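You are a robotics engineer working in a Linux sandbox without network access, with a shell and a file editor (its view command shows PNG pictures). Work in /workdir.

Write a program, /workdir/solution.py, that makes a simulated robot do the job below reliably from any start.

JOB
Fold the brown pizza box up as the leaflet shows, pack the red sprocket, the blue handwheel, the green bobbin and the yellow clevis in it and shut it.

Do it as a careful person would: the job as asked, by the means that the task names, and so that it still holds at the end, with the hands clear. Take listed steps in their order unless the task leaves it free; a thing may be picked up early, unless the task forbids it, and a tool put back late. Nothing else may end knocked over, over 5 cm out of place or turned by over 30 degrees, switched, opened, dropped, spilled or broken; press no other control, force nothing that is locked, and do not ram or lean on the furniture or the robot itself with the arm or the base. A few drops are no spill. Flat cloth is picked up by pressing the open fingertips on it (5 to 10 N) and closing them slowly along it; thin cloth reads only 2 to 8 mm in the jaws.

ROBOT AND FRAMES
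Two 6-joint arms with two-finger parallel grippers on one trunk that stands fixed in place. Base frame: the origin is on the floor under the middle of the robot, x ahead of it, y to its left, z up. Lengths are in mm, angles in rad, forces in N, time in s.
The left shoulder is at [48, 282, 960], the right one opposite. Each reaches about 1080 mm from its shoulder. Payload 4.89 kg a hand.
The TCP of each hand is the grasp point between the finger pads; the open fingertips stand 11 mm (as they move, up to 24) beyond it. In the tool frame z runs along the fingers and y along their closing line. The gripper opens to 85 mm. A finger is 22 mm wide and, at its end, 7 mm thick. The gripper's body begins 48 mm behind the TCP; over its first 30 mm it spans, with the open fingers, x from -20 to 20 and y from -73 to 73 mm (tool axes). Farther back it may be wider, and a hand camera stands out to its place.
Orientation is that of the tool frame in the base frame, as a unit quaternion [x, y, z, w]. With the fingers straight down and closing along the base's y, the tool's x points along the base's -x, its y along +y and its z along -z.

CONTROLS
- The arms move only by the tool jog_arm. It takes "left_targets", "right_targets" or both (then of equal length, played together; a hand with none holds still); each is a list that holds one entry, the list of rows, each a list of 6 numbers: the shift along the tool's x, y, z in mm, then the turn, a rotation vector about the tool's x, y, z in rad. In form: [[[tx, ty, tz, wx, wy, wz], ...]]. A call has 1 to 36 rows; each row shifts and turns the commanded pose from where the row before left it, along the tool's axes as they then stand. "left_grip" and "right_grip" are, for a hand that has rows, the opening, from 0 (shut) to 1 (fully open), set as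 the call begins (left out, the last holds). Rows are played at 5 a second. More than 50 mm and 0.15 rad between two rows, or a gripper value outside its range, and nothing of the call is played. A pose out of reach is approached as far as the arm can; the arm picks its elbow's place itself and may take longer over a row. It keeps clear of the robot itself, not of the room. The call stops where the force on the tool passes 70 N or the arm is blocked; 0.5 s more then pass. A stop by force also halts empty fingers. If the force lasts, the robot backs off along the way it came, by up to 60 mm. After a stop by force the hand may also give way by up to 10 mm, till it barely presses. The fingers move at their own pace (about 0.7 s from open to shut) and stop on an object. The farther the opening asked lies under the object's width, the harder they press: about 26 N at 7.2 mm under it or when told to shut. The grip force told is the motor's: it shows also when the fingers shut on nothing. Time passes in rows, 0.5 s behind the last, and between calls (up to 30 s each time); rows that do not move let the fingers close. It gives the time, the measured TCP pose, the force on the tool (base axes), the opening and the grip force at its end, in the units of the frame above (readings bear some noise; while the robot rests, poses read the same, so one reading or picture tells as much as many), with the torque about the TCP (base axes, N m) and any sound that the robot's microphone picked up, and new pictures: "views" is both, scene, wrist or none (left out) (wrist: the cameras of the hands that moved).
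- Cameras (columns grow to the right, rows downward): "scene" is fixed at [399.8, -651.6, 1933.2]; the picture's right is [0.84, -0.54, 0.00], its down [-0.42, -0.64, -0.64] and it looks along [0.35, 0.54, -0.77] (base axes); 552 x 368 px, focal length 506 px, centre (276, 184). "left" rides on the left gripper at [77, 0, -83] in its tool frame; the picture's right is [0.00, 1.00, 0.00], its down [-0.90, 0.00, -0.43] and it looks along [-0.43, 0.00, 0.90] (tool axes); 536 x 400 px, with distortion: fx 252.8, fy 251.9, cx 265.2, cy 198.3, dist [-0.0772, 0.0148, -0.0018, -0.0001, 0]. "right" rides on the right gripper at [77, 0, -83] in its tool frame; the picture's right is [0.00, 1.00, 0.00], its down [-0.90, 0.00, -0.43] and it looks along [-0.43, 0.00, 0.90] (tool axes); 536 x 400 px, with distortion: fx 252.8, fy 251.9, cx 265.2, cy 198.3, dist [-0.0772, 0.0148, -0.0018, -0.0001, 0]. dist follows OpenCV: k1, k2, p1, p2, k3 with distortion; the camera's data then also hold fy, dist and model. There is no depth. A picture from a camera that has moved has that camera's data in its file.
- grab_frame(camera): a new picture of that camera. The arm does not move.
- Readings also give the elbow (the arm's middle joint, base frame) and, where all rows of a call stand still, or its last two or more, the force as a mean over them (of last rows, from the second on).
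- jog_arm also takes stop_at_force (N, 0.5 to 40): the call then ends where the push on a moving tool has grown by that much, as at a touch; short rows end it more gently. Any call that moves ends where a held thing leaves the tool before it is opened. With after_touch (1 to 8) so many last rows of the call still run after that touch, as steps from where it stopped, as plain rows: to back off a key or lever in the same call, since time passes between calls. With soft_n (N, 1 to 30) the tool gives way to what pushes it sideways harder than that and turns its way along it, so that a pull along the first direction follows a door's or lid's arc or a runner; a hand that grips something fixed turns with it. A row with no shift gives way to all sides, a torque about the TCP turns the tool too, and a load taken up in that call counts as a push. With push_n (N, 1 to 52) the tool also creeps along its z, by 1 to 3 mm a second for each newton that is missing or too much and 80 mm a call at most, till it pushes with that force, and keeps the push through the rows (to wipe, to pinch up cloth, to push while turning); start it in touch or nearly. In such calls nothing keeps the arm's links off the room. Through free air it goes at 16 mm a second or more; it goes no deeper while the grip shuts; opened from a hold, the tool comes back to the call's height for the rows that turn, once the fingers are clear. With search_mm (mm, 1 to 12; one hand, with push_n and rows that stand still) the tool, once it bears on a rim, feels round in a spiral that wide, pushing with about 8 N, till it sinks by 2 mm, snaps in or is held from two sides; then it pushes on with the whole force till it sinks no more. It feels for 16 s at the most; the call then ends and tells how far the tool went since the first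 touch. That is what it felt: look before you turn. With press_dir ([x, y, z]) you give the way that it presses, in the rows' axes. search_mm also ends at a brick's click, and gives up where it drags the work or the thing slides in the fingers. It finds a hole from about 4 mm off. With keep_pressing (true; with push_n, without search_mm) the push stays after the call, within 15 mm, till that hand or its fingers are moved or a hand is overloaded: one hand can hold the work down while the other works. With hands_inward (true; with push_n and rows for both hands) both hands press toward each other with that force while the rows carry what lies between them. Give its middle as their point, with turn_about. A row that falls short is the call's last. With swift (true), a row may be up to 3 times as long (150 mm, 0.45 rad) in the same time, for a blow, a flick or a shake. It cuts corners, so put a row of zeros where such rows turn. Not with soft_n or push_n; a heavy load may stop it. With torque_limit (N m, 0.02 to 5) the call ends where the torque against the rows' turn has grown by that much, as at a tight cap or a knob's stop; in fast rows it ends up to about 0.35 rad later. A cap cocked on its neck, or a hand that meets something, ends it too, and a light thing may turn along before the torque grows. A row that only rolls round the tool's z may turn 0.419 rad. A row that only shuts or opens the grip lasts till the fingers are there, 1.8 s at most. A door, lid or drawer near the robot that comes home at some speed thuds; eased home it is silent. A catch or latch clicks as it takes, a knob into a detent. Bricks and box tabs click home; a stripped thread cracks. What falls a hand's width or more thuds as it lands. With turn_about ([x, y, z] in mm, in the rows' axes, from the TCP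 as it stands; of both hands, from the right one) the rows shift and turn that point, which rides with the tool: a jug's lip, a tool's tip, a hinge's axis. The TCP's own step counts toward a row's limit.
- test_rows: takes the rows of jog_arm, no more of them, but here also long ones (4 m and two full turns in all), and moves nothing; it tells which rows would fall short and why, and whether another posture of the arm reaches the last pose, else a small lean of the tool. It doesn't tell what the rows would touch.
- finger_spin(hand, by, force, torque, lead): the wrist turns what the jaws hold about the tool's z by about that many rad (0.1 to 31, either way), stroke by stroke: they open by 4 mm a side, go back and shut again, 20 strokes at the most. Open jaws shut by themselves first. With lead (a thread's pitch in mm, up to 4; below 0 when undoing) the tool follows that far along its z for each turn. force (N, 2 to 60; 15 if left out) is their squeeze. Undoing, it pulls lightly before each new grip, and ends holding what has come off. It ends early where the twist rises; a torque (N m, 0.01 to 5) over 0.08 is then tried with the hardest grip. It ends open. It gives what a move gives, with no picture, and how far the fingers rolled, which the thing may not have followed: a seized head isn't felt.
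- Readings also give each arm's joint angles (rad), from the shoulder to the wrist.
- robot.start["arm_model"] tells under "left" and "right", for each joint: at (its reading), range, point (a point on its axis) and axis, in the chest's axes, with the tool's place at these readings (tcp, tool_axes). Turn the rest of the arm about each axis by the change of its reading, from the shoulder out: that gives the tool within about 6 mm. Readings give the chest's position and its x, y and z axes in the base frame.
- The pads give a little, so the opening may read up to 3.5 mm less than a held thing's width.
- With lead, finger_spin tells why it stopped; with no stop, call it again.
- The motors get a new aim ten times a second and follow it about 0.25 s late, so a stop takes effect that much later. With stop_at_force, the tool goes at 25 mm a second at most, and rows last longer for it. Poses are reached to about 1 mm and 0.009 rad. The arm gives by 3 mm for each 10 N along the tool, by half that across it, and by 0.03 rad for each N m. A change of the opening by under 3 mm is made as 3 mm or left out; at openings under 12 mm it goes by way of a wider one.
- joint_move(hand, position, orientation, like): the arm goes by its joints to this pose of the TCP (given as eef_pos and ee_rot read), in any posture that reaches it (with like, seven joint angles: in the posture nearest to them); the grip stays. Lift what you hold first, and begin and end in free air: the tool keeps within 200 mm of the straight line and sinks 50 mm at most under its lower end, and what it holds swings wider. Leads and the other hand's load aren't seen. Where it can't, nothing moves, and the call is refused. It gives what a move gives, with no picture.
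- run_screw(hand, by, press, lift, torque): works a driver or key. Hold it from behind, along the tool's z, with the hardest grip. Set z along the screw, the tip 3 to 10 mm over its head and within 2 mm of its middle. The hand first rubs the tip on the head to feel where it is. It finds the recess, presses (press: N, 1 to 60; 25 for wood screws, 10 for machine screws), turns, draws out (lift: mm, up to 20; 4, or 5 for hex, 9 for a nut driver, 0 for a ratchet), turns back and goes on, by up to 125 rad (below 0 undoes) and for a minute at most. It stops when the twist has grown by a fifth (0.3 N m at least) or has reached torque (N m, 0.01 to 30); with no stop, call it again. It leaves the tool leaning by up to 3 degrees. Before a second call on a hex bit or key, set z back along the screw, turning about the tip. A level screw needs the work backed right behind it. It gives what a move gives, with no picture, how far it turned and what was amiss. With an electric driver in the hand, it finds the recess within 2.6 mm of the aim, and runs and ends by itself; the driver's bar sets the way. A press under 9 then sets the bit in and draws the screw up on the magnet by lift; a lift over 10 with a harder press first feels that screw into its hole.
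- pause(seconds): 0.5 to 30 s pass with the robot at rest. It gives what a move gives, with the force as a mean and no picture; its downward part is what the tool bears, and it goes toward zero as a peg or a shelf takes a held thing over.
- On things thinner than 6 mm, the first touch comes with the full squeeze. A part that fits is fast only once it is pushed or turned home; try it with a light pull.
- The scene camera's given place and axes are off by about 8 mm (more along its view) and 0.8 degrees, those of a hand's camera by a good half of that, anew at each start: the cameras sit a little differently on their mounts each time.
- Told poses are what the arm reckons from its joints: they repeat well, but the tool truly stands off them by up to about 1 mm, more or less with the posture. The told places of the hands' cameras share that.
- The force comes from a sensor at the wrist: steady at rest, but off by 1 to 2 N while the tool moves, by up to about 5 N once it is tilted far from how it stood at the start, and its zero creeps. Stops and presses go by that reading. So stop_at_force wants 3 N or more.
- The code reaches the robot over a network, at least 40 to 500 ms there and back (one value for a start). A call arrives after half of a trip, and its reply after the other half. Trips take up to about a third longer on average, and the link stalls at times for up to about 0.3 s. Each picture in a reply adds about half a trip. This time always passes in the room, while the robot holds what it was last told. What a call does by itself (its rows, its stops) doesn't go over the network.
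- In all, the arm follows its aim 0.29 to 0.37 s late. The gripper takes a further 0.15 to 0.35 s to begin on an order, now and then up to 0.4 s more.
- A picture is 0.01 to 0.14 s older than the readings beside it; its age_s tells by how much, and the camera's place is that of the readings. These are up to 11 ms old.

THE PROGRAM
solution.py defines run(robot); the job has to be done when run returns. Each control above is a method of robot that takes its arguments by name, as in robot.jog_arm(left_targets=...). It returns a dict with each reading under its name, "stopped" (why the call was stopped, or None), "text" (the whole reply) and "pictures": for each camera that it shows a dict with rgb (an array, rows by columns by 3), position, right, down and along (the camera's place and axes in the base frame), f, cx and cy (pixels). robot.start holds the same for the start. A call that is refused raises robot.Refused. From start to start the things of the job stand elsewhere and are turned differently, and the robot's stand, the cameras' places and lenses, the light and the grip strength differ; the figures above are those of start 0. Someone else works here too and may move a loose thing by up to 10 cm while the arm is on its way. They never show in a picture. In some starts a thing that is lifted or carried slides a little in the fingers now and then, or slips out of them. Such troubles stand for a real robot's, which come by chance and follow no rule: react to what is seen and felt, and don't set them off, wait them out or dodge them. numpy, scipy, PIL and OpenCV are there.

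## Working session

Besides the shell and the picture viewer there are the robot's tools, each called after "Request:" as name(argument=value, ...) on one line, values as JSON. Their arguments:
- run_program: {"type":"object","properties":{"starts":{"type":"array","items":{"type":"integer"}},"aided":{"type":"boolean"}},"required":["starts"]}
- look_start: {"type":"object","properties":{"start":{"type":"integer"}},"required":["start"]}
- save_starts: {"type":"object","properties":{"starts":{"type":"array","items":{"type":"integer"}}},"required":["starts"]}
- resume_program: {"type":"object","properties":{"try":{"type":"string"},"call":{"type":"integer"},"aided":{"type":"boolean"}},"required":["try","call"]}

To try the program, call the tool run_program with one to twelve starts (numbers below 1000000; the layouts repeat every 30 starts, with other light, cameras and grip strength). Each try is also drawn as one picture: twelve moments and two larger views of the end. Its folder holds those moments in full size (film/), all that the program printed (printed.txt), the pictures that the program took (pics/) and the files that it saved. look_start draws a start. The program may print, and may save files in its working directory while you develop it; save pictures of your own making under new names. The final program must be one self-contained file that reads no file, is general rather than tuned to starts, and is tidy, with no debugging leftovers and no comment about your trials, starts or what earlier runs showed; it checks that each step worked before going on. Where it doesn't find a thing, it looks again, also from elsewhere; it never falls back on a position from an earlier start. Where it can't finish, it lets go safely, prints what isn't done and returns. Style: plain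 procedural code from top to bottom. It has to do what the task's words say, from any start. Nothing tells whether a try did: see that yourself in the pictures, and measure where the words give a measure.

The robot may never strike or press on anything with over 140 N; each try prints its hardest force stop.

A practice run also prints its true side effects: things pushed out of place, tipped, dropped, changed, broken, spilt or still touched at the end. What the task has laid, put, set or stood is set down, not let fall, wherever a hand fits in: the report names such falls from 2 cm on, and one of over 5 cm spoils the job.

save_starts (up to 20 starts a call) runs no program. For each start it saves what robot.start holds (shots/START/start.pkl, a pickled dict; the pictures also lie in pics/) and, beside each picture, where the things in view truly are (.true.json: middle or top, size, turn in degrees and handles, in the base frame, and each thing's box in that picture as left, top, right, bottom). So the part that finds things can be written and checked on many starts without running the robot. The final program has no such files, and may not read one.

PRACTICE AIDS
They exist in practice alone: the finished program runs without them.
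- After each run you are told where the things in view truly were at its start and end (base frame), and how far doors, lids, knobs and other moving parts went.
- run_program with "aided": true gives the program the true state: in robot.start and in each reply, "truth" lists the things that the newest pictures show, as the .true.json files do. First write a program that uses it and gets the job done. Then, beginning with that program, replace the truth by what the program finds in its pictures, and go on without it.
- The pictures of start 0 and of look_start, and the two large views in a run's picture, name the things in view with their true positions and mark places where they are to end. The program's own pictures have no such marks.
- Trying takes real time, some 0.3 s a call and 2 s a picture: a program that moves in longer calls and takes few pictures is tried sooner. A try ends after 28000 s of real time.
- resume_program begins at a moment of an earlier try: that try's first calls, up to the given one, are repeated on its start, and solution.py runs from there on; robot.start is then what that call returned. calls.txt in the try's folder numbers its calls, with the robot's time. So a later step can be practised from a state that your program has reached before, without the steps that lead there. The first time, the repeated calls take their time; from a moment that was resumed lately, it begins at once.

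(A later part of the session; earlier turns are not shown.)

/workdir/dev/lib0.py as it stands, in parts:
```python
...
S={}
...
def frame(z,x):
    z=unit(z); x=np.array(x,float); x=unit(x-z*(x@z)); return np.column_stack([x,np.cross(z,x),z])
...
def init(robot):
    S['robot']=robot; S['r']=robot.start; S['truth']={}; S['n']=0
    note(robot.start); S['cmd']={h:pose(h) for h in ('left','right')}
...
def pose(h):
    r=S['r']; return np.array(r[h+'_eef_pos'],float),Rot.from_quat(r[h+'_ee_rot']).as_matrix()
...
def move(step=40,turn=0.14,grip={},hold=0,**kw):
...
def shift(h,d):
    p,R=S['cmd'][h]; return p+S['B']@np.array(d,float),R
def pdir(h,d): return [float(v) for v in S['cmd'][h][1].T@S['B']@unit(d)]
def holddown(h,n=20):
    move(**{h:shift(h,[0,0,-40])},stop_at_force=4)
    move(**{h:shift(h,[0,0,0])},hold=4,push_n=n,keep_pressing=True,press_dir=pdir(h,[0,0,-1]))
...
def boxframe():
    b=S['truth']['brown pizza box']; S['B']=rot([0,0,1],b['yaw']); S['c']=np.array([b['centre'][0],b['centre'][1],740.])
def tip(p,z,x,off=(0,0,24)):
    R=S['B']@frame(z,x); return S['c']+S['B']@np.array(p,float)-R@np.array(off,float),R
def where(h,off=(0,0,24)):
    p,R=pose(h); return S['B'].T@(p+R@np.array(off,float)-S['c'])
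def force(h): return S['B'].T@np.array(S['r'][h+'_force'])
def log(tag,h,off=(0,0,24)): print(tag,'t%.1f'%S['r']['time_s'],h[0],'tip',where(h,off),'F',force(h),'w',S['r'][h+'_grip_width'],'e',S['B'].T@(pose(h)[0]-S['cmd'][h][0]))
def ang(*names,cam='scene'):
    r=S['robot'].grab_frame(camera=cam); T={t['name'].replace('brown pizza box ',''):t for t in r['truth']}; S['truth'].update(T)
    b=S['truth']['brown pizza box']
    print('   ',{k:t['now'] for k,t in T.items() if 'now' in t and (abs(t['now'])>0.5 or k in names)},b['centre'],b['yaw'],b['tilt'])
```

```bash
cd /workdir/dev; cat >> lib0.py <<'E'
def resync(h): S['cmd'][h]=pose(h)
E
cat > e5.py <<'E'
def run(robot):
    init(robot); boxframe()
    zl=[-0.2,-0.45,-1]; xl=[0,1,0]
    zr=[0.2,0.2,-1]; xr=[-1,0,0]
    move(left=tip([30,30,30],zl,xl),right=tip([-150,-30,30],zr,xr),grip={'left':0,'right':0})
    holddown('left',30); log('press','left')
    zr=[0,0,-1]; o=(-11,0,24); Y=-30
    move(right=tip([-146,Y,10],zr,xr,o))
    move(right=tip([-146,Y,-10],zr,xr,o),stop_at_force=3,step=3)
    move(right=[shift('right',[0,0,.5]),shift('right',[5,0,.5])],step=2)
    move(right=shift('right',[0,0,0]),hold=3,push_n=12,press_dir=pdir('right',[1,0,0]))
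    move(right=shift('right',[0,0,10]),step=.7,push_n=12,press_dir=pdir('right',[1,0,0])); log('up','right',o); ang('left side')
    def pt(a,r=38): 
        t=np.radians(a); return [-89.5-r*np.cos(t)-1.5*np.sin(t),Y,1.5+r*np.sin(t)-1.5*np.cos(t)]
    move(right=tip([-127,Y,12],zr,xr,o),step=1.5,hold=2); log('in','right',o); ang()
    move(right=tip([-140,Y,10],zr,xr,o),step=5,hold=2); log('out','right',o); ang(); resync('right')
    zr=[0.5,0,-1]
    move(right=tip([-145,Y,16],zr,xr,o))
    last=40
    for a in [60,90,110,130,150]:
        move(right=[tip(pt(b),zr,xr,o) for b in range(last-20,a+1,10) if b>=30],step=5,hold=2); log('fold%d'%a,'right',o); ang()
        move(right=[tip(pt(b),zr,xr,o) for b in range(a,max(a-70,29),-10)],step=10,hold=2); log('back','right',o); ang(); last=max(a-50,40)
    for i in range(2): robot.pause(seconds=15); ang('left side')
E
cat lib0.py e5.py > ../solution.py
```

```text
(no output)
```

Request:
run_program(starts=[0], aided=true)

```text
start 0: the program ran to its end; ended at 89 s after 38 calls; force stops 0; side effects: order box is still touched; picture: runs/007_start0/film.png
truly, at the start (base frame, mm): brown pizza box middle [828.0, 106.0, 741.0], turned 21.0 degrees; red sprocket middle [967.0, -289.0, 750.0], turned 73.0 degrees; brown pizza box inside top [828.0, 107.0, 743.0], turned 21.0 degrees; blue handwheel middle [742.0, -170.0, 751.0], turned 142.0 degrees; green bobbin middle [941.0, -170.0, 752.0], turned -124.0 degrees; yellow clevis middle [814.0, -189.0, 750.0], turned 65.0 degrees; brown pizza box left back ear middle [677.0, 177.0, 741.0], turned to 0.0 degrees (shut 90.0, open 0.0); brown pizza box left lid wing middle [643.0, 292.0, 741.0], turned to 0.0 degrees (shut 90.0, open 0.0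); brown pizza box back wall middle [785.0, 219.0, 741.0], turned to -0.0 degrees (shut 90.0, open 0.0); brown pizza box lid middle [743.0, 327.0, 741.0], turned to 0.0 degrees (shut 90.0, open 0.0); brown pizza box left side middle [720.0, 64.0, 741.0], turned to 0.0 degrees (shut 90.0, open 0.0); brown pizza box lid flap middle [703.0, 431.0, 741.0], turned to 0.0 degrees (shut 90.0, open 0.0); brown pizza box right lid wing middle [841.0, 368.0, 741.0], turned to 0.0 degrees (shut 90.0, open 0.0); brown pizza box right back ear middle [893.0, 260.0, 741.0], turned to 0.0 degrees (shut 90.0, open 0.0); brown pizza box right side middle [937.0, 147.0, 741.0], turned to 0.0 degrees (shut 90.0, open 0.0); brown pizza box left front ear middle [764.0, -50.0, 741.0], turned to -0.0 degrees (shut 90.0, open 0.0)
truly, at the end (base frame, mm): brown pizza box middle [832.0, 107.0, 741.0], turned 22.0 degrees; red sprocket middle [967.0, -289.0, 750.0], turned 73.0 degrees; brown pizza box inside top [831.0, 108.0, 743.0], turned 22.0 degrees; blue handwheel middle [742.0, -170.0, 751.0], turned 142.0 degrees; green bobbin middle [941.0, -170.0, 752.0], turned -124.0 degrees; yellow clevis middle [814.0, -189.0, 750.0], turned 65.0 degrees; brown pizza box left side middle [724.0, 64.0, 742.0], turned to 0.9 degrees (shut 90.0, open 0.0); brown pizza box back wall middle [787.0, 219.0, 742.0], turned to 0.0 degrees (shut 90.0, open 0.0); brown pizza box right side middle [940.0, 150.0, 742.0], turned to 0.0 degrees (shut 90.0, open 0.0); brown pizza box left front ear middle [769.0, -50.0, 742.0], turned to 0.0 degrees (shut 90.0, open 0.0); brown pizza box right back ear middle [895.0, 262.0, 742.0], turned to 0.0 degrees (shut 90.0, open 0.0); brown pizza box front wall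 middle [877.0, -6.0, 742.0], turned to 0.0 degrees (shut 90.0, open 0.0); brown pizza box left back ear middle [680.0, 176.0, 742.0], turned to 0.1 degrees (shut 90.0, open 0.0); brown pizza box wall top middle [887.0, -32.0, 742.0], turned to -0.0 degrees (shut 90.0, open 0.0); brown pizza box right front ear middle [985.0, 36.0, 742.0], turned to 0.0 degrees (shut 90.0, open 0.0); brown pizza box inner wall middle [897.0, -57.0, 742.0], turned to -0.0 degrees (shut 90.0, open 0.0)
truly, parts that move: brown pizza box left back ear turns from 90 (shut) to 0 (open) degrees: 0 at the start, 0 to 0.1 on the way, 0.1 at the end; brown pizza box left lid wing turns from 90 (shut) to 0 (open) degrees: 0 at the start, 0 to 0 on the way, 0 at the end; brown pizza box back wall turns from 90 (shut) to 0 (open) degrees: -0 at the start, -0 to -0 on the way, 0 at the end; brown pizza box lid turns from 90 (shut) to 0 (open) degrees: 0 at the start, 0 to 0 on the way, -0 at the end; brown pizza box left side turns from 90 (shut) to 0 (open) degrees: 0 at the start, 0 to 1 on the way, 0.9 at the end; brown pizza box lid flap turns from 90 (shut) to 0 (open) degrees: 0 at the start, 0 to 0 on the way, 0 at the end; brown pizza box right lid wing turns from 90 (shut) to 0 (open) degrees: 0 at the start, 0 to 0 on the way, 0 at the end; brown pizza box right back ear turns from 90 (shut) to 0 (open) degrees: 0 at the start, 0 to 0 on the way, 0 at the end
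press t6.7 l tip [29.9 30.4  6.7] F [-7.7  2.3 30.5] w 0.0 e [-0.4  2.   8.2]
up t17.3 r tip [-125.5  -30.    10.9] F [-0.3  0.  -1.2] w 0.0 e [0. 0. 0.]
    {'left side': 1.0} [832.0, 107.0, 741.0] 22.0 0
in t19.0 r tip [-127.2  -30.3   12.8] F [ 0.3  0.1 -0.7] w 0.0 e [-0.1 -0.3  0.8]
    {'left side': 1.0} [832.0, 107.0, 741.0] 22.0 0
out t20.8 r tip [-139.7  -30.2   10.4] F [0.1 0.3 0.4] w 0.0 e [ 0.4 -0.1  0.4]
    {'left side': 1.0} [832.0, 107.0, 741.0] 22.0 0
fold60 t25.8 r tip [-109.7  -30.4   33.3] F [ 0.3 -0.  -0.7] w 0.0 e [ 0.1 -0.3 -0.4]
    {'left side': 1.0} [832.0, 107.0, 741.0] 22.0 0
back t27.9 r tip [-122.9  -30.2   19.1] F [ 0.4 -0.7  0.3] w 0.0 e [ 0.2 -0.2 -0.1]
    {'left side': 1.0} [832.0, 107.0, 741.0] 22.0 0
fold90 t31.7 r tip [-90.9 -30.1  39.6] F [ 0.1 -0.5 -0.6] w 0.0 e [ 0.1 -0.   0.1]
    {'left side': 1.0} [832.0, 107.0, 741.0] 22.0 0
back t34.4 r tip [-122.9  -30.4   19.5] F [ 1.1 -0.5  0.3] w 0.0 e [ 0.2 -0.3  0.3]
    {'left side': 1.0} [832.0, 107.0, 741.0] 22.0 0
fold110 t39.0 r tip [-77.2 -30.2  38.4] F [ 0.2 -0.6 -0.4] w 0.0 e [ 0.7 -0.2  0.6]
    {'left side': 0.9} [832.0, 107.0, 741.0] 22.0 0
back t41.7 r tip [-114.6  -30.2   30.2] F [ 0.7 -0.5 -0.3] w 0.0 e [ 0.5 -0.2  0.5]
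    {'left side': 0.9} [832.0, 107.0, 741.0] 22.0 0
fold130 t46.9 r tip [-65.7 -30.2  32.1] F [ 0.6  0.1 -0.2] w 0.0 e [ 0.5 -0.2  0.5]
    {'left side': 0.9} [832.0, 107.0, 741.0] 22.0 0
back t49.6 r tip [-103.1  -30.    37.1] F [ 0.7 -0.5 -0.7] w 0.0 e [0.8 0.  0.4]
    {'left side': 0.9} [832.0, 107.0, 741.0] 22.0 0
fold150 t54.9 r tip [-56.6 -30.3  22.3] F [-0.2 -0.5 -0.4] w 0.0 e [ 0.7 -0.3  0.6]
    {'left side': 0.9} [832.0, 107.0, 741.0] 22.0 0
back t57.5 r tip [-89.8 -30.4  39.8] F [ 0.7 -0.1 -1. ] w 0.0 e [ 1.2 -0.3  0.3]
    {'left side': 0.9} [832.0, 107.0, 741.0] 22.0 0
    {'left side': 0.9} [832.0, 107.0, 741.0] 22.0 0
    {'left side': 0.9} [832.0, 107.0, 741.0] 22.0 0
```

```bash
cd /workdir/dev; cat >> lib0.py <<'E'
def now(name,cam='scene'):
    r=S['robot'].grab_frame(camera=cam); T={t['name'].replace('brown pizza box ',''):t for t in r['truth']}; S['truth'].update(T)
    return T[name]['now'] if name in T else None
E
cat > e6.py <<'E'
def run(robot):
    init(robot); boxframe()
    zl=[-0.35,-0.45,-1]; xl=[0,1,0]
    zr=[0.2,0.2,-1]; xr=[-1,0,0]
    move(left=tip([45,30,30],zl,xl),right=tip([-150,-30,30],zr,xr),grip={'left':0,'right':0})
    holddown('left',30); log('press','left')
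    Y=-40
    for face,tilt,push in [('pad',5,4),('pad',5,8),('pad',15,4),('pad',15,8),('side',4,8),('side',-10,8),('side',-10,14),('back',0,8)]:
        boxframe()
        zr=[np.tan(np.radians(tilt)),0,-1]
        if face=='pad':
            xr=[0,-1,0]; g=0.7
        elif face=='back': xr=[0,-1,0]; g=0
        else: xr=[-1,0,0]; g=0
        move(right=tip([-150,Y,40],zr,xr),grip={'right':g},hold=4); resync('right')
        w=S['r']['right_grip_width']; R=frame(zr,xr)
        o={'pad':(0,-np.sign(R[0,1])*w/2,20),'side':(-11,0,24),'back':(0,np.sign(R[0,1])*7,24)}[face]
        move(right=tip([-146,Y,8],zr,xr,o))
        move(right=tip([-146,Y,-10],zr,xr,o),stop_at_force=3,step=3); z0=where('right',o)[2]
        move(right=shift('right',[4,0,0]),step=2)
        move(right=shift('right',[0,0,0]),hold=3,push_n=push,press_dir=pdir('right',[1,0,0])); out=[where('right',o),force('right')]
        for dz in [3,4,5]:
            move(right=shift('right',[0,0,dz]),step=.7,hold=1,push_n=push,press_dir=pdir('right',[1,0,0])); a=now('left side'); out+=['|',where('right',o)[[0,2]],force('right')[[0,2]],a]
            if where('right',o)[0]>-130: break
        move(right=shift('right',[-12,0,3]),hold=1); a=now('left side')
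        print(face,tilt,push,'z0 %.1f'%z0,*out,'after',a)
        move(right=tip([-150,Y,45],zr,xr,o))
        if a>0.3:
            move(right=tip([-132,Y,45],zr,xr,o)); move(right=tip([-132,Y,-5],zr,xr,o),stop_at_force=6); move(right=shift('right',[0,0,30])); print('  flat',now('left side'))
E
cat lib0.py e6.py > ../solution.py
```

```text
(no output)
```

Request:
run_program(starts=[0], aided=true)

```text
start 0: the program ran to its end; ended at 160 s after 127 calls; force stops 0; side effects: order box is still touched; picture: runs/008_start0/film.png
truly, at the start (base frame, mm): brown pizza box middle [828.0, 106.0, 741.0], turned 21.0 degrees; red sprocket middle [967.0, -289.0, 750.0], turned 73.0 degrees; brown pizza box inside top [828.0, 107.0, 743.0], turned 21.0 degrees; blue handwheel middle [742.0, -170.0, 751.0], turned 142.0 degrees; green bobbin middle [941.0, -170.0, 752.0], turned -124.0 degrees; yellow clevis middle [814.0, -189.0, 750.0], turned 65.0 degrees; brown pizza box left back ear middle [677.0, 177.0, 741.0], turned to 0.0 degrees (shut 90.0, open 0.0); brown pizza box left lid wing middle [643.0, 292.0, 741.0], turned to 0.0 degrees (shut 90.0, open 0.0); brown pizza box back wall middle [785.0, 219.0, 741.0], turned to -0.0 degrees (shut 90.0, open 0.0); brown pizza box lid middle [743.0, 327.0, 741.0], turned to 0.0 degrees (shut 90.0, open 0.0); brown pizza box left side middle [720.0, 64.0, 741.0], turned to 0.0 degrees (shut 90.0, open 0.0); brown pizza box lid flap middle [703.0, 431.0, 741.0], turned to 0.0 degrees (shut 90.0, open 0.0); brown pizza box right lid wing middle [841.0, 368.0, 741.0], turned to 0.0 degrees (shut 90.0, open 0.0); brown pizza box right back ear middle [893.0, 260.0, 741.0], turned to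 0.0 degrees (shut 90.0, open 0.0); brown pizza box right side middle [937.0, 147.0, 741.0], turned to 0.0 degrees (shut 90.0, open 0.0); brown pizza box left front ear middle [764.0, -50.0, 741.0], turned to -0.0 degrees (shut 90.0, open 0.0)
truly, at the end (base frame, mm): brown pizza box middle [834.0, 107.0, 741.0], turned 22.0 degrees; red sprocket middle [967.0, -289.0, 750.0], turned 73.0 degrees; brown pizza box inside top [833.0, 108.0, 743.0], turned 22.0 degrees; blue handwheel middle [742.0, -170.0, 751.0], turned 142.0 degrees; green bobbin middle [941.0, -170.0, 752.0], turned -124.0 degrees; yellow clevis middle [814.0, -189.0, 750.0], turned 65.0 degrees; brown pizza box right side middle [941.0, 150.0, 742.0], turned to 0.0 degrees (shut 90.0, open 0.0); brown pizza box left side middle [726.0, 63.0, 741.0], turned to -0.0 degrees (shut 90.0, open 0.0); brown pizza box back wall middle [788.0, 219.0, 741.0], turned to 0.0 degrees (shut 90.0, open 0.0); brown pizza box right back ear middle [896.0, 262.0, 742.0], turned to 0.0 degrees (shut 90.0, open 0.0); brown pizza box left front ear middle [772.0, -50.0, 742.0], turned to 0.0 degrees (shut 90.0, open 0.0); brown pizza box front wall middle [879.0, -6.0, 742.0], turned to -0.0 degrees (shut 90.0, open 0.0); brown pizza box right front ear middle [987.0, 36.0, 742.0], turned to -0.0 degrees (shut 90.0, open 0.0); brown pizza box left back ear middle [681.0, 176.0, 742.0], turned to 0.1 degrees (shut 90.0, open 0.0); brown pizza box wall top middle [889.0, -32.0, 742.0], turned to -0.0 degrees (shut 90.0, open 0.0); brown pizza box lid middle [745.0, 327.0, 742.0], turned to -0.0 degrees (shut 90.0, open 0.0)
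truly, parts that move: brown pizza box left back ear turns from 90 (shut) to 0 (open) degrees: 0 at the start, 0 to 0.1 on the way, 0.1 at the end; brown pizza box left lid wing turns from 90 (shut) to 0 (open) degrees: 0 at the start, 0 to 0 on the way, 0 at the end; brown pizza box back wall turns from 90 (shut) to 0 (open) degrees: -0 at the start, -0 to -0 on the way, 0 at the end; brown pizza box lid turns from 90 (shut) to 0 (open) degrees: 0 at the start, 0 to 0 on the way, -0 at the end; brown pizza box left side turns from 90 (shut) to 0 (open) degrees: 0 at the start, 0 to 10.9 on the way, -0 at the end; brown pizza box lid flap turns from 90 (shut) to 0 (open) degrees: 0 at the start, 0 to 0 on the way, 0 at the end; brown pizza box right lid wing turns from 90 (shut) to 0 (open) degrees: 0 at the start, 0 to 0 on the way, 0 at the end; brown pizza box right back ear turns from 90 (shut) to 0 (open) degrees: 0 at the start, 0 to 0 on the way, 0 at the end
press t6.7 l tip [44.6 30.2  6.6] F [-8.4  3.5 30. ] w 0.0 e [-0.1  2.   7.7]
pad 5 4 z0 -0.2 [-139.1  -40.6   -0.4] [-2.4 -1.1  1.4] | [-138.9    1.6] [-2.7 -1.3] 2.4 | [-135.1    6.7] [-0.2 -0.4] 1.1 | [-126.    11.8] [-0.2 -0.5] 1.1 after 1.1
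  flat -0.0
pad 5 8 z0 -0.2 [-139.1  -39.8   -0.3] [-6.   0.4  1.4] | [-138.3    0.7] [-7.2 -1.2] 1.6 | [-137.2    4.7] [-7.3 -2.1] 6.2 | [-133.2   11.9] [-0.5 -0.4] -0.0 after -0.0
pad 15 4 z0 0.7 [-140.   -40.1    0.5] [-0.5 -0.5  0.8] | [-138.8    2.8] [-3.7 -1.6] 2.3 | [-135.4    7.9] [ 0.3 -0.8] 0.8 | [-126.8   12.6] [-0.  -0.6] 0.8 after 0.8
  flat -0.0
pad 15 8 z0 0.6 [-138.5  -39.8    0.5] [-6.7 -0.5  1. ] | [-138.     2.6] [-6.5 -1.1] 2.3 | [-137.3    5. ] [-7.4 -2.3] 5.2 | [-133.7   12.1] [ 0.2 -0.6] -0.0 after -0.0
side 4 8 z0 1.7 [-140.4  -40.1    1.6] [-10.4  -1.1   3. ] | [-140.     3.9] [-6.8 -1. ] 2.4 | [-139.6    6.9] [-8.3 -1.3] 5.0 | [-124.7   13.6] [-0.6  0.6] 0.6 after 0.6
  flat -0.0
side -10 8 z0 0.3 [-140.7  -39.8    0.3] [-6.7  0.9  2.6] | [-140.5    1.7] [-8.9 -1.1] 1.9 | [-140.1    5.7] [-8.1 -2. ] 5.8 | [-134.9   11.9] [-0.5 -0.3] 0.2 after 0.2
side -10 14 z0 0.4 [-140.   -39.8    0.2] [-14.2  -1.7   3.9] | [-139.4    1.6] [-11.9  -0.4] 1.6 | [-138.2    5.1] [-13.7  -0.7] 6.1 | [-137.4    9.2] [-12.4  -2.6] 10.9 after -0.0
back 0 8 z0 0.1 [-139.5  -39.5    0.3] [-4.9 -1.1  2.5] | [-139.2    1. ] [-7.1 -0.3] 0.8 | [-138.8    4.9] [-8.1 -1.7] 5.5 | [-138.1    9.5] [-7.3 -2.9] 10.6 after -0.0
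```

```bash
cd /workdir/dev; cat > e7.py <<'E'
def run(robot):
    init(robot); boxframe()
    def both(d,z,lean=0,off=11,**kw):
        t=np.tan(np.radians(lean)); 
        return dict(left=tip([d,0,z],[-t,0,-1],[-1,0,0],(off,0,S['tz'])),right=tip([-d,0,z],[t,0,-1],[-1,0,0],(-off,0,S['tz'])))
    def lg(tag):
        now('left side'); T=S['truth']
        print(tag,'L',where('left',(11,0,S['tz'])),force('left'),'R',where('right',(-11,0,S['tz'])),force('right'),[T[k]['now'] for k in ('right side','left side') if k in T],T['brown pizza box']['centre'],T['brown pizza box']['tilt'])
    S['tz']=20.
    move(**both(150,30),grip={'left':.7,'right':.7},hold=2); lg('a')
    z0={}
    for h in ('left','right'):
        move(**{h:both(150,-5)[h]},stop_at_force=3,step=3)
        move(**{h:both(150,3)[h]},hold=1)
    lg('table')
    move(**both(146,0.3),step=2,hold=1); lg('low')
    move(**both(139.5,0.3),step=1,hold=2); lg('edge')
    for a,pre in [(3,1.5),(6,2),(10,2.5),(15,2.5),(20,2.5),(30,2.5),(40,2.5)]:
        t=np.radians(a)
        move(**both(91.5+49*np.cos(t)-pre,0.3+49*np.sin(t)*(1-a/150)),step=1.5,hold=2); lg('a%d'%a)
    move(**both(150,20),step=5,hold=2); lg('release')
    if S['truth']['left side']['now']<8: return
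    move(**both(150,4),step=5)
    move(**both(125,12),step=3,hold=2); lg('in')
    move(**both(115,25),step=3,hold=2); lg('in')
    move(**both(103,30),step=3,hold=2); lg('in')
    move(**both(93,30),step=3,hold=2); lg('in')
    move(**both(135,30),step=5,hold=2); lg('release')
    robot.pause(seconds=10); lg('wait')
E
cat lib0.py e7.py > ../solution.py
```

```text
(no output)
```

Request:
run_program(starts=[16], aided=true)

```text
start 16: the program ran to its end; ended at 35 s after 27 calls; force stops 0; side effects: none; picture: runs/009_start16/film.png
truly, at the start (base frame, mm): brown pizza box middle [774.0, 99.0, 741.0], turned 23.0 degrees; red sprocket middle [831.0, -237.0, 750.0], turned 46.0 degrees; brown pizza box inside top [774.0, 100.0, 743.0], turned 23.0 degrees; blue handwheel middle [734.0, -294.0, 751.0], turned 71.0 degrees; green bobbin middle [728.0, -365.0, 752.0], turned 151.0 degrees; yellow clevis middle [914.0, -193.0, 750.0], turned 24.0 degrees; brown pizza box left back ear middle [621.0, 165.0, 741.0], turned to 0.0 degrees (shut 90.0, open 0.0); brown pizza box left lid wing middle [584.0, 280.0, 741.0], turned to 0.0 degrees (shut 90.0, open 0.0); brown pizza box left side middle [667.0, 54.0, 741.0], turned to 0.0 degrees (shut 90.0, open 0.0); brown pizza box back wall middle [728.0, 211.0, 741.0], turned to -0.0 degrees (shut 90.0, open 0.0); brown pizza box lid middle [683.0, 318.0, 741.0], turned to -0.0 degrees (shut 90.0, open 0.0); brown pizza box left front ear middle [715.0, -59.0, 741.0], turned to -0.0 degrees (shut 90.0, open 0.0); brown pizza box lid flap middle [640.0, 421.0, 741.0], turned to 0.0 degrees (shut 90.0, open 0.0)
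truly, at the end (base frame, mm): brown pizza box middle [770.0, 99.0, 741.0], turned 23.0 degrees; red sprocket middle [831.0, -237.0, 750.0], turned 46.0 degrees; brown pizza box inside top [770.0, 100.0, 743.0], turned 23.0 degrees; blue handwheel middle [734.0, -294.0, 751.0], turned 71.0 degrees; green bobbin middle [728.0, -365.0, 752.0], turned 151.0 degrees; yellow clevis middle [914.0, -193.0, 750.0], turned 24.0 degrees; brown pizza box left side middle [663.0, 54.0, 744.0], turned to 6.2 degrees (shut 90.0, open 0.0); brown pizza box right side middle [877.0, 143.0, 745.0], turned to 7.9 degrees (shut 90.0, open 0.0); brown pizza box left front ear middle [711.0, -59.0, 744.0], turned to 0.0 degrees (shut 90.0, open 0.0); brown pizza box right back ear middle [831.0, 255.0, 745.0], turned to -0.0 degrees (shut 90.0, open 0.0); brown pizza box left back ear middle [617.0, 165.0, 744.0], turned to 0.0 degrees (shut 90.0, open 0.0); brown pizza box right front ear middle [924.0, 30.0, 745.0], turned to -0.0 degrees (shut 90.0, open 0.0); brown pizza box front wall middle [817.0, -13.0, 742.0], turned to 0.0 degrees (shut 90.0, open 0.0); brown pizza box back wall middle [724.0, 211.0, 741.0], turned to -0.0 degrees (shut 90.0, open 0.0); brown pizza box wall top middle [828.0, -39.0, 742.0], turned to -0.0 degrees (shut 90.0, open 0.0); brown pizza box inner wall middle [838.0, -64.0, 742.0], turned to -0.0 degrees (shut 90.0, open 0.0)
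truly, parts that move: brown pizza box left back ear turns from 90 (shut) to 0 (open) degrees: 0 at the start, 0 to 0 on the way, 0 at the end; brown pizza box left lid wing turns from 90 (shut) to 0 (open) degrees: 0 at the start, 0 to 0 on the way, 0 at the end; brown pizza box left side turns from 90 (shut) to 0 (open) degrees: 0 at the start, 0 to 7 on the way, 6.2 at the end; brown pizza box back wall turns from 90 (shut) to 0 (open) degrees: -0 at the start, -1.9 to -0 on the way, -0 at the end; brown pizza box lid turns from 90 (shut) to 0 (open) degrees: -0 at the start, -0 to -0 on the way, -0 at the end; brown pizza box left front ear turns from 90 (shut) to 0 (open) degrees: -0 at the start, -0 to -0 on the way, 0 at the end; brown pizza box lid flap turns from 90 (shut) to 0 (open) degrees: 0 at the start, 0 to 0 on the way, 0 at the end; brown pizza box right side turns from 90 (shut) to 0 (open) degrees: 0 at the start, 0 to 7.9 on the way, 7.9 at the end
a L [149.9  -0.4  29.3] [-0.  -0.1 -0.1] R [-150.    -0.3   29.6] [-0.5  0.2  0.2] [0.0, 0.0] [774.0, 99.0, 741.0] 0
table L [149.8   0.1   2.6] [-0.2 -0.5  0. ] R [-150.1    0.5    2.6] [0.  0.3 0. ] [0.0, 0.0] [774.0, 99.0, 741.0] 0
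low L [145.9  -0.5  -0.4] [0.3 0.3 0.3] R [-146.     0.1    0.7] [-0.1 -0.1  0.3] [0.0, 0.0] [774.0, 99.0, 741.0] 0
edge L [139.9  -0.4  -0.1] [ 2.3  0.3 -0.2] R [-139.9    0.1    0.5] [-2.1  0.1  0.2] [-0.0, -0.0] [774.0, 99.0, 742.0] 0
a3 L [140.1   0.5   2.4] [ 4.1 -0.4 -0.4] R [-140.1    0.1    2.7] [-4.2  0.5  0. ] [-0.0, -0.0] [774.0, 99.0, 744.0] 0
a6 L [139.9   0.4   4.4] [ 7.4 -0.3 -0.1] R [-140.3    0.     4. ] [-7.8  0.1 -0.2] [0.0, -0.0] [774.0, 99.0, 746.0] 0
a10 L [139.9   0.9   7.6] [ 9.9 -0.6 -0.4] R [-140.     0.5    7.4] [-10.    0.1  -0.4] [0.0, -0.0] [774.0, 99.0, 749.0] 0
a15 L [139.9   0.7  12.2] [10.2 -0.3 -0.4] R [-140.     0.3   10.4] [-10.1  -0.4  -0.2] [0.0, -0.0] [774.0, 99.0, 753.0] 0
a20 L [140.3   1.4  16.1] [14.6 -0.4  0.2] R [-139.5    0.5   12.7] [-14.8   0.5  -0.4] [0.3, 0.0] [774.0, 100.0, 756.0] 1
a30 L [139.2   1.9  21.3] [21.6 -0.3  0.2] R [-139.7    0.8   16.3] [-21.6   0.4  -0.2] [5.4, 7.0] [774.0, 100.0, 755.0] 1
a40 L [127.1  -0.2  23.1] [-0.1 -0.2  0.1] R [-127.     0.5   23.1] [0. 0. 0.] [7.9, 6.2] [770.0, 99.0, 741.0] 0
release L [150.2   0.3  19.5] [ 0.3 -0.1  0.5] R [-149.6    0.5   19.9] [ 0.2  0.1 -0.2] [7.9, 6.2] [770.0, 99.0, 741.0] 0
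```

```bash
cd /workdir/dev; tail -2 ../runs/009_start16/calls.txt; cat > e8.py <<'E'
def run(robot):
    init(robot); now('left side'); boxframe()
    def both(d,z,lean=0,off=11,**kw):
        t=np.tan(np.radians(lean)); 
        return dict(left=tip([d,0,z],[-t,0,-1],[-1,0,0],(off,0,S['tz'])),right=tip([-d,0,z],[t,0,-1],[-1,0,0],(-off,0,S['tz'])))
    def lg(tag):
        now('left side'); T=S['truth']
        print(tag,'L',where('left',(11,0,S['tz']))[::2],force('left')[::2],'R',where('right',(-11,0,S['tz']))[::2],force('right')[::2],[T[k]['now'] for k in ('right side','left side') if k in T],T['brown pizza box']['centre'],T['brown pizza box']['tilt'])
    S['tz']=20.
    move(**both(146,0.6),step=4,hold=1); lg('low')
    for a,pre in [(10,4),(15,5),(20,5),(30,5),(40,4)]:
        t=np.radians(a)
        move(**both(91.5+49*np.cos(t)-pre,49*np.sin(t)-7-a/10),step=2,hold=2); lg('a%d'%a)
    move(**both(150,12),step=5,hold=2); lg('release')
    def arc(a,r=36,lean=0):
        t=np.radians(a); return both(91.5+r*np.cos(t)+1.5*np.sin(t),1.5+r*np.sin(t)-1.5*np.cos(t),lean)
    def sweep(As,**kw):
        W=[arc(a,lean=max(0,min(35,a-50))) for a in As]
        move(left=[w['left'] for w in W],right=[w['right'] for w in W],hold=2,**kw)
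    move(**both(150,12),step=5)
    move(**both(125,14),step=4)
    last=40
    for a in [60,90,110,130]:
        sweep(range(last,a+1,10),step=5); lg('fold%d'%a)
        last=max(a-50,30); sweep(range(a,last-1,-10),step=10); lg('  back')
    robot.pause(seconds=10); lg('wait')
    robot.pause(seconds=30); lg('wait')
    robot.pause(seconds=30); lg('wait')
E
cat lib0.py e8.py > ../solution.py
```

```text
26 34.6 s jog_arm
27 34.8 s grab_frame
```

Request:
resume_program(try="009_start16", call=27, aided=true)

```text
start 16: the program ran to its end; ended at 145 s after 39 calls; force stops 0; side effects: none; picture: runs/010_start16/film.png
truly, at the start (base frame, mm): brown pizza box middle [774.0, 99.0, 741.0], turned 23.0 degrees; red sprocket middle [831.0, -237.0, 750.0], turned 46.0 degrees; brown pizza box inside top [774.0, 100.0, 743.0], turned 23.0 degrees; blue handwheel middle [734.0, -294.0, 751.0], turned 71.0 degrees; green bobbin middle [728.0, -365.0, 752.0], turned 151.0 degrees; yellow clevis middle [914.0, -193.0, 750.0], turned 24.0 degrees; brown pizza box left back ear middle [621.0, 165.0, 741.0], turned to 0.0 degrees (shut 90.0, open 0.0); brown pizza box left lid wing middle [584.0, 280.0, 741.0], turned to 0.0 degrees (shut 90.0, open 0.0); brown pizza box left side middle [667.0, 54.0, 741.0], turned to 0.0 degrees (shut 90.0, open 0.0); brown pizza box back wall middle [728.0, 211.0, 741.0], turned to -0.0 degrees (shut 90.0, open 0.0); brown pizza box lid middle [683.0, 318.0, 741.0], turned to -0.0 degrees (shut 90.0, open 0.0); brown pizza box left front ear middle [715.0, -59.0, 741.0], turned to -0.0 degrees (shut 90.0, open 0.0); brown pizza box lid flap middle [640.0, 421.0, 741.0], turned to 0.0 degrees (shut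 90.0, open 0.0)
truly, at the end (base frame, mm): brown pizza box middle [757.0, 94.0, 742.0], turned 22.0 degrees; red sprocket middle [831.0, -237.0, 750.0], turned 46.0 degrees; brown pizza box inside top [757.0, 95.0, 743.0], turned 22.0 degrees; blue handwheel middle [734.0, -294.0, 751.0], turned 71.0 degrees; green bobbin middle [728.0, -365.0, 752.0], turned 151.0 degrees; yellow clevis middle [914.0, -193.0, 750.0], turned 24.0 degrees; brown pizza box left side middle [650.0, 50.0, 747.0], turned to 12.0 degrees (shut 90.0, open 0.0); brown pizza box right side middle [864.0, 137.0, 749.0], turned to 16.5 degrees (shut 90.0, open 0.0); brown pizza box right back ear middle [818.0, 249.0, 748.0], turned to -0.0 degrees (shut 90.0, open 0.0); brown pizza box left front ear middle [696.0, -63.0, 747.0], turned to -0.1 degrees (shut 90.0, open 0.0); brown pizza box left back ear middle [605.0, 162.0, 747.0], turned to -0.0 degrees (shut 90.0, open 0.0); brown pizza box right front ear middle [910.0, 24.0, 748.0], turned to -0.0 degrees (shut 90.0, open 0.0); brown pizza box front wall middle [803.0, -19.0, 742.0], turned to -0.0 degrees (shut 90.0, open 0.0); brown pizza box back wall middle [712.0, 206.0, 741.0], turned to -0.0 degrees (shut 90.0, open 0.0); brown pizza box wall top middle [813.0, -44.0, 741.0], turned to 0.0 degrees (shut 90.0, open 0.0); brown pizza box inner wall middle [824.0, -70.0, 742.0], turned to 0.0 degrees (shut 90.0, open 0.0)
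truly, parts that move: brown pizza box left back ear turns from 90 (shut) to 0 (open) degrees: 0 at the start, 0 to 0 on the way, -0 at the end; brown pizza box left lid wing turns from 90 (shut) to 0 (open) degrees: 0 at the start, 0 to 0 on the way, 0 at the end; brown pizza box left side turns from 90 (shut) to 0 (open) degrees: 0 at the start, 0 to 29.7 on the way, 12 at the end; brown pizza box back wall turns from 90 (shut) to 0 (open) degrees: -0 at the start, -1.9 to -0 on the way, -0 at the end; brown pizza box lid turns from 90 (shut) to 0 (open) degrees: -0 at the start, -0 to -0 on the way, -0 at the end; brown pizza box left front ear turns from 90 (shut) to 0 (open) degrees: -0 at the start, -0.1 to -0 on the way, -0.1 at the end; brown pizza box lid flap turns from 90 (shut) to 0 (open) degrees: 0 at the start, 0 to 0 on the way, 0 at the end; brown pizza box right side turns from 90 (shut) to 0 (open) degrees: 0 at the start, 0 to 39.9 on the way, 16.5 at the end
   -0.3] [-8.3  1.7] [9.4, 5.1] [770.0, 99.0, 741.0] 0
a15 L [139.    6.5] [13.4  1.2] R [-139.     2.2] [-13.9   1. ] [14.7, 8.0] [770.0, 99.0, 741.0] 0
a20 L [138.4  10.2] [13.6  1. ] R [-137.9    6.5] [-13.9   0.6] [19.1, 13.1] [771.0, 100.0, 741.0] 0
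a30 L [135.6  18.3] [15.9  2.3] R [-135.6   13. ] [-15.9   1. ] [29.6, 21.0] [771.0, 100.0, 741.0] 0
a40 L [131.5  25.6] [14.9  5.1] R [-131.8   19.7] [-18.1   3.9] [39.9, 29.7] [772.0, 100.0, 741.0] 0
release L [150.7  12.5] [-0.2  0. ] R [-150.8   12.1] [0.4 0.1] [17.6, 12.0] [771.0, 99.0, 742.0] 0
fold60 L [111.   32.9] [0.9 0.2] R [-111.6   32.8] [ 0.4 -0.3] [16.5, 12.0] [757.0, 94.0, 742.0] 0
  back L [123.3  19.1] [-0.1  0.2] R [-123.8   19.1] [0.  0.6] [16.5, 12.0] [757.0, 94.0, 742.0] 0
left hand out of reach, approached as far as the arm can row 9 (row 9: joint 3 at its end (1 is at the shoulder); short by 1.0 mm and 0.07 rad)
fold90 L [107.4  33.8] [0.9 0.1] R [-106.7   36. ] [ 0.3 -0.6] [16.5, 12.0] [757.0, 94.0, 742.0] 0
left hand out of reach, approached as far as the arm can row 1 (row 1: joint 3 at its end (1 is at the shoulder); short by 2.0 mm and 0.105 rad)
  back L [105.1  34.2] [0.6 0.3] R [-101.6   36.1] [ 0.6 -0.7] [16.5, 12.0] [757.0, 94.0, 742.0] 0
left hand out of reach, approached as far as the arm can row 10 (row 10: joint 3 at its end (1 is at the shoulder); short by 1.0 mm and 0.07 rad)
fold110 L [106.3  33. ] [0.4 0.1] R [-105.9   34.2] [ 0.1 -0.2] [16.5, 12.0] [757.0, 94.0, 742.0] 0
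left hand out of reach, approached as far as the arm can row 1 (row 1: joint 3 at its end (1 is at the shoulder); short by 5.0 mm and 0.105 rad)
  back L [104.   33.5] [1.  0.1] R [-96.8  35.2] [ 0.4 -0.7] [16.5, 12.0] [757.0, 94.0, 742.0] 0
left hand out of reach, approached as far as the arm can row 5 (row 5: joint 3 at its end (1 is at the shoulder); short by 1.0 mm and 0.07 rad)
fold130 L [107.   33.2] [1.1 0.7] R [-105.1   34.2] [ 0.4 -0.6] [16.5, 12.0] [757.0, 94.0, 742.0] 0
left hand out of reach, approached as far as the arm can row 1 (row 1: joint 3 at its end (1 is at the shoulder); short by 5.0 mm and 0.07 rad)
  back L [103.   32.6] [1.4 0.5] R [-95.7  33.2] [ 0.5 -0.7] [16.5, 12.0] [757.0, 94.0, 742.0] 0
wait L [103.   32.6] [1.4 0.5] R [-95.7  33.2] [ 0.5 -0.7] [16.5, 12.0] [757.0, 94.0, 742.0] 0
wait L [103.   32.6] [1.4 0.5] R [-95.7  33.2] [ 0.5 -0.7] [16.5, 12.0] [757.0, 94.0, 742.0] 0
wait L [103.   32.6] [1.4 0.5] R [-95.7  33.2] [ 0.5 -0.7] [16.5, 12.0] [757.0, 94.0, 742.0] 0
```

```bash
cd /workdir/dev; sed -n 10,15p ../runs/010_start16/calls.txt; cat > e9.py <<'E'
def run(robot):
    init(robot); now('left side'); boxframe()
    move(left=shift('left',[0,0,70]),right=shift('right',[-5,0,0]),grip={'left':0,'right':0})
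    zl=[-0.2,-0.5,-1]
    move(left=tip([35,40,60],zl,[0,1,0])); move(left=tip([35,40,20],zl,[0,1,0])); holddown('left',25)
    o=(-11,0,24); Y=-30
    def arc(a,r=36,lean=0):
        t=np.radians(a); return tip([-91.5-r*np.cos(t)-1.5*np.sin(t),Y,1.5+r*np.sin(t)-1.5*np.cos(t)],[np.tan(np.radians(lean)),0,-1],[-1,0,0],o)
    def sweep(As,**kw): move(right=[arc(a,lean=max(0,min(45,a-50))) for a in As],hold=2,**kw)
    def lg(tag): print(tag,where('right',o)[::2],force('right')[::2],now('left side'),S['truth']['brown pizza box']['centre'])
    P=lambda x,z:tip([x,Y,z],[0,0,-1],[-1,0,0],o)
    move(right=[P(-148,12),P(-148,2)],step=5)
    move(right=[P(-138,2),P(-133,9),P(-126,18)],step=2); lg('in')
    last=40
    for a in [60,90,90,110,125,140]:
        sweep(range(last,a+1,5),step=5); lg('fold%d'%a)
        last=max(a-50,30); sweep(range(a,last-1,-10),step=10); lg('  back')
    robot.pause(seconds=30); lg('wait')
    for a in [120,120]:
        sweep(range(last,a+1,5),step=5); lg('fold%d'%a)
        sweep(range(a,last-1,-10),step=10); lg('  back')
    robot.pause(seconds=30); lg('wait')
E
cat lib0.py e9.py > ../solution.py
```

```text
10 17.2 s jog_arm
11 17.4 s grab_frame
12 19.1 s jog_arm
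13 19.3 s grab_frame
14 20.9 s jog_arm
15 21.1 s grab_frame
```

Request:
resume_program(try="010_start16", call=15, aided=true)

```text
start 16: the program ran to its end; ended at 152 s after 45 calls; force stops 0; side effects: order box is still touched; picture: runs/011_start16/film.png
truly, at the start (base frame, mm): brown pizza box middle [774.0, 99.0, 741.0], turned 23.0 degrees; red sprocket middle [831.0, -237.0, 750.0], turned 46.0 degrees; brown pizza box inside top [774.0, 100.0, 743.0], turned 23.0 degrees; blue handwheel middle [734.0, -294.0, 751.0], turned 71.0 degrees; green bobbin middle [728.0, -365.0, 752.0], turned 151.0 degrees; yellow clevis middle [914.0, -193.0, 750.0], turned 24.0 degrees; brown pizza box left back ear middle [621.0, 165.0, 741.0], turned to 0.0 degrees (shut 90.0, open 0.0); brown pizza box left lid wing middle [584.0, 280.0, 741.0], turned to 0.0 degrees (shut 90.0, open 0.0); brown pizza box left side middle [667.0, 54.0, 741.0], turned to 0.0 degrees (shut 90.0, open 0.0); brown pizza box back wall middle [728.0, 211.0, 741.0], turned to -0.0 degrees (shut 90.0, open 0.0); brown pizza box lid middle [683.0, 318.0, 741.0], turned to -0.0 degrees (shut 90.0, open 0.0); brown pizza box left front ear middle [715.0, -59.0, 741.0], turned to -0.0 degrees (shut 90.0, open 0.0); brown pizza box lid flap middle [640.0, 421.0, 741.0], turned to 0.0 degrees (shut 90.0, open 0.0)
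truly, at the end (base frame, mm): brown pizza box middle [776.0, 99.0, 741.0], turned 24.0 degrees; red sprocket middle [831.0, -237.0, 750.0], turned 46.0 degrees; brown pizza box inside top [776.0, 100.0, 743.0], turned 24.0 degrees; blue handwheel middle [734.0, -294.0, 751.0], turned 71.0 degrees; green bobbin middle [728.0, -365.0, 752.0], turned 151.0 degrees; yellow clevis middle [914.0, -193.0, 750.0], turned 24.0 degrees; brown pizza box left side middle [670.0, 51.0, 742.0], turned to 0.1 degrees (shut 90.0, open 0.0); brown pizza box back wall middle [727.0, 210.0, 742.0], turned to 0.2 degrees (shut 90.0, open 0.0); brown pizza box right side middle [882.0, 146.0, 742.0], turned to 0.7 degrees (shut 90.0, open 0.0); brown pizza box left front ear middle [721.0, -60.0, 742.0], turned to 0.1 degrees (shut 90.0, open 0.0); brown pizza box right back ear middle [833.0, 257.0, 742.0], turned to 0.1 degrees (shut 90.0, open 0.0); brown pizza box left back ear middle [621.0, 162.0, 742.0], turned to 0.3 degrees (shut 90.0, open 0.0); brown pizza box front wall middle [826.0, -12.0, 742.0], turned to 0.1 degrees (shut 90.0, open 0.0); brown pizza box wall top middle [838.0, -37.0, 742.0], turned to 0.2 degrees (shut 90.0, open 0.0); brown pizza box right front ear middle [932.0, 35.0, 742.0], turned to 0.3 degrees (shut 90.0, open 0.0); brown pizza box lid middle [679.0, 315.0, 742.0], turned to -0.2 degrees (shut 90.0, open 0.0)
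truly, parts that move: brown pizza box left back ear turns from 90 (shut) to 0 (open) degrees: 0 at the start, 0 to 0.3 on the way, 0.3 at the end; brown pizza box left lid wing turns from 90 (shut) to 0 (open) degrees: 0 at the start, 0 to 0 on the way, 0 at the end; brown pizza box left side turns from 90 (shut) to 0 (open) degrees: 0 at the start, 0 to 0.1 on the way, 0.1 at the end; brown pizza box back wall turns from 90 (shut) to 0 (open) degrees: -0 at the start, -0.8 to 0.2 on the way, 0.2 at the end; brown pizza box lid turns from 90 (shut) to 0 (open) degrees: -0 at the start, -0.3 to -0 on the way, -0.2 at the end; brown pizza box left front ear turns from 90 (shut) to 0 (open) degrees: -0 at the start, -0 to 0.1 on the way, 0.1 at the end; brown pizza box lid flap turns from 90 (shut) to 0 (open) degrees: 0 at the start, 0 to 0 on the way, 0 at the end; brown pizza box right side turns from 90 (shut) to 0 (open) degrees: 0 at the start, 0 to 0.7 on the way, 0.7 at the end
in [-124.6   19.6] [-0.1  0.2] 0.1 [775.0, 99.0, 741.0]
fold60 [-109.    33.3] [ 0.2 -0.7] 0.1 [775.0, 99.0, 741.0]
  back [-121.2   19.6] [0.4 0.5] 0.1 [776.0, 99.0, 741.0]
fold90 [-91.2  39. ] [ 1.1 -1.8] 0.1 [776.0, 99.0, 741.0]
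  back [-118.2   25. ] [0.4 0.3] 0.1 [776.0, 99.0, 741.0]
fold90 [-91.7  38.7] [ 0.6 -1.5] 0.1 [776.0, 99.0, 741.0]
  back [-118.1   24.8] [0.1 0.4] 0.1 [776.0, 99.0, 741.0]
fold110 [-79.1  37.4] [ 0.9 -1.3] 0.1 [776.0, 99.0, 741.0]
  back [-109.3   33.6] [0.3 0. ] 0.1 [776.0, 99.0, 741.0]
fold125 [-70.1  34. ] [ 0.5 -1.3] 0.1 [776.0, 99.0, 741.0]
  back [-100.7   37.7] [ 0.8 -0.6] 0.1 [776.0, 99.0, 741.0]
fold140 [-63.1  27.8] [ 0.7 -1.4] 0.1 [776.0, 99.0, 741.0]
  back [-91.6  39.3] [ 0.7 -1.7] 0.1 [776.0, 99.0, 741.0]
wait [-91.6  39.3] [ 0.7 -1.7] 0.1 [776.0, 99.0, 741.0]
fold120 [-73.4  35. ] [ 0.8 -1.5] 0.1 [776.0, 99.0, 741.0]
  back [-91.7  39.2] [ 0.8 -1.1] 0.1 [776.0, 99.0, 741.0]
fold120 [-73.1  35.6] [ 0.3 -1.9] 0.1 [776.0, 99.0, 741.0]
  back [-91.5  39.1] [ 0.9 -1.4] 0.1 [776.0, 99.0, 741.0]
wait [-91.5  39.1] [ 0.9 -1.4] 0.1 [776.0, 99.0, 741.0]
```

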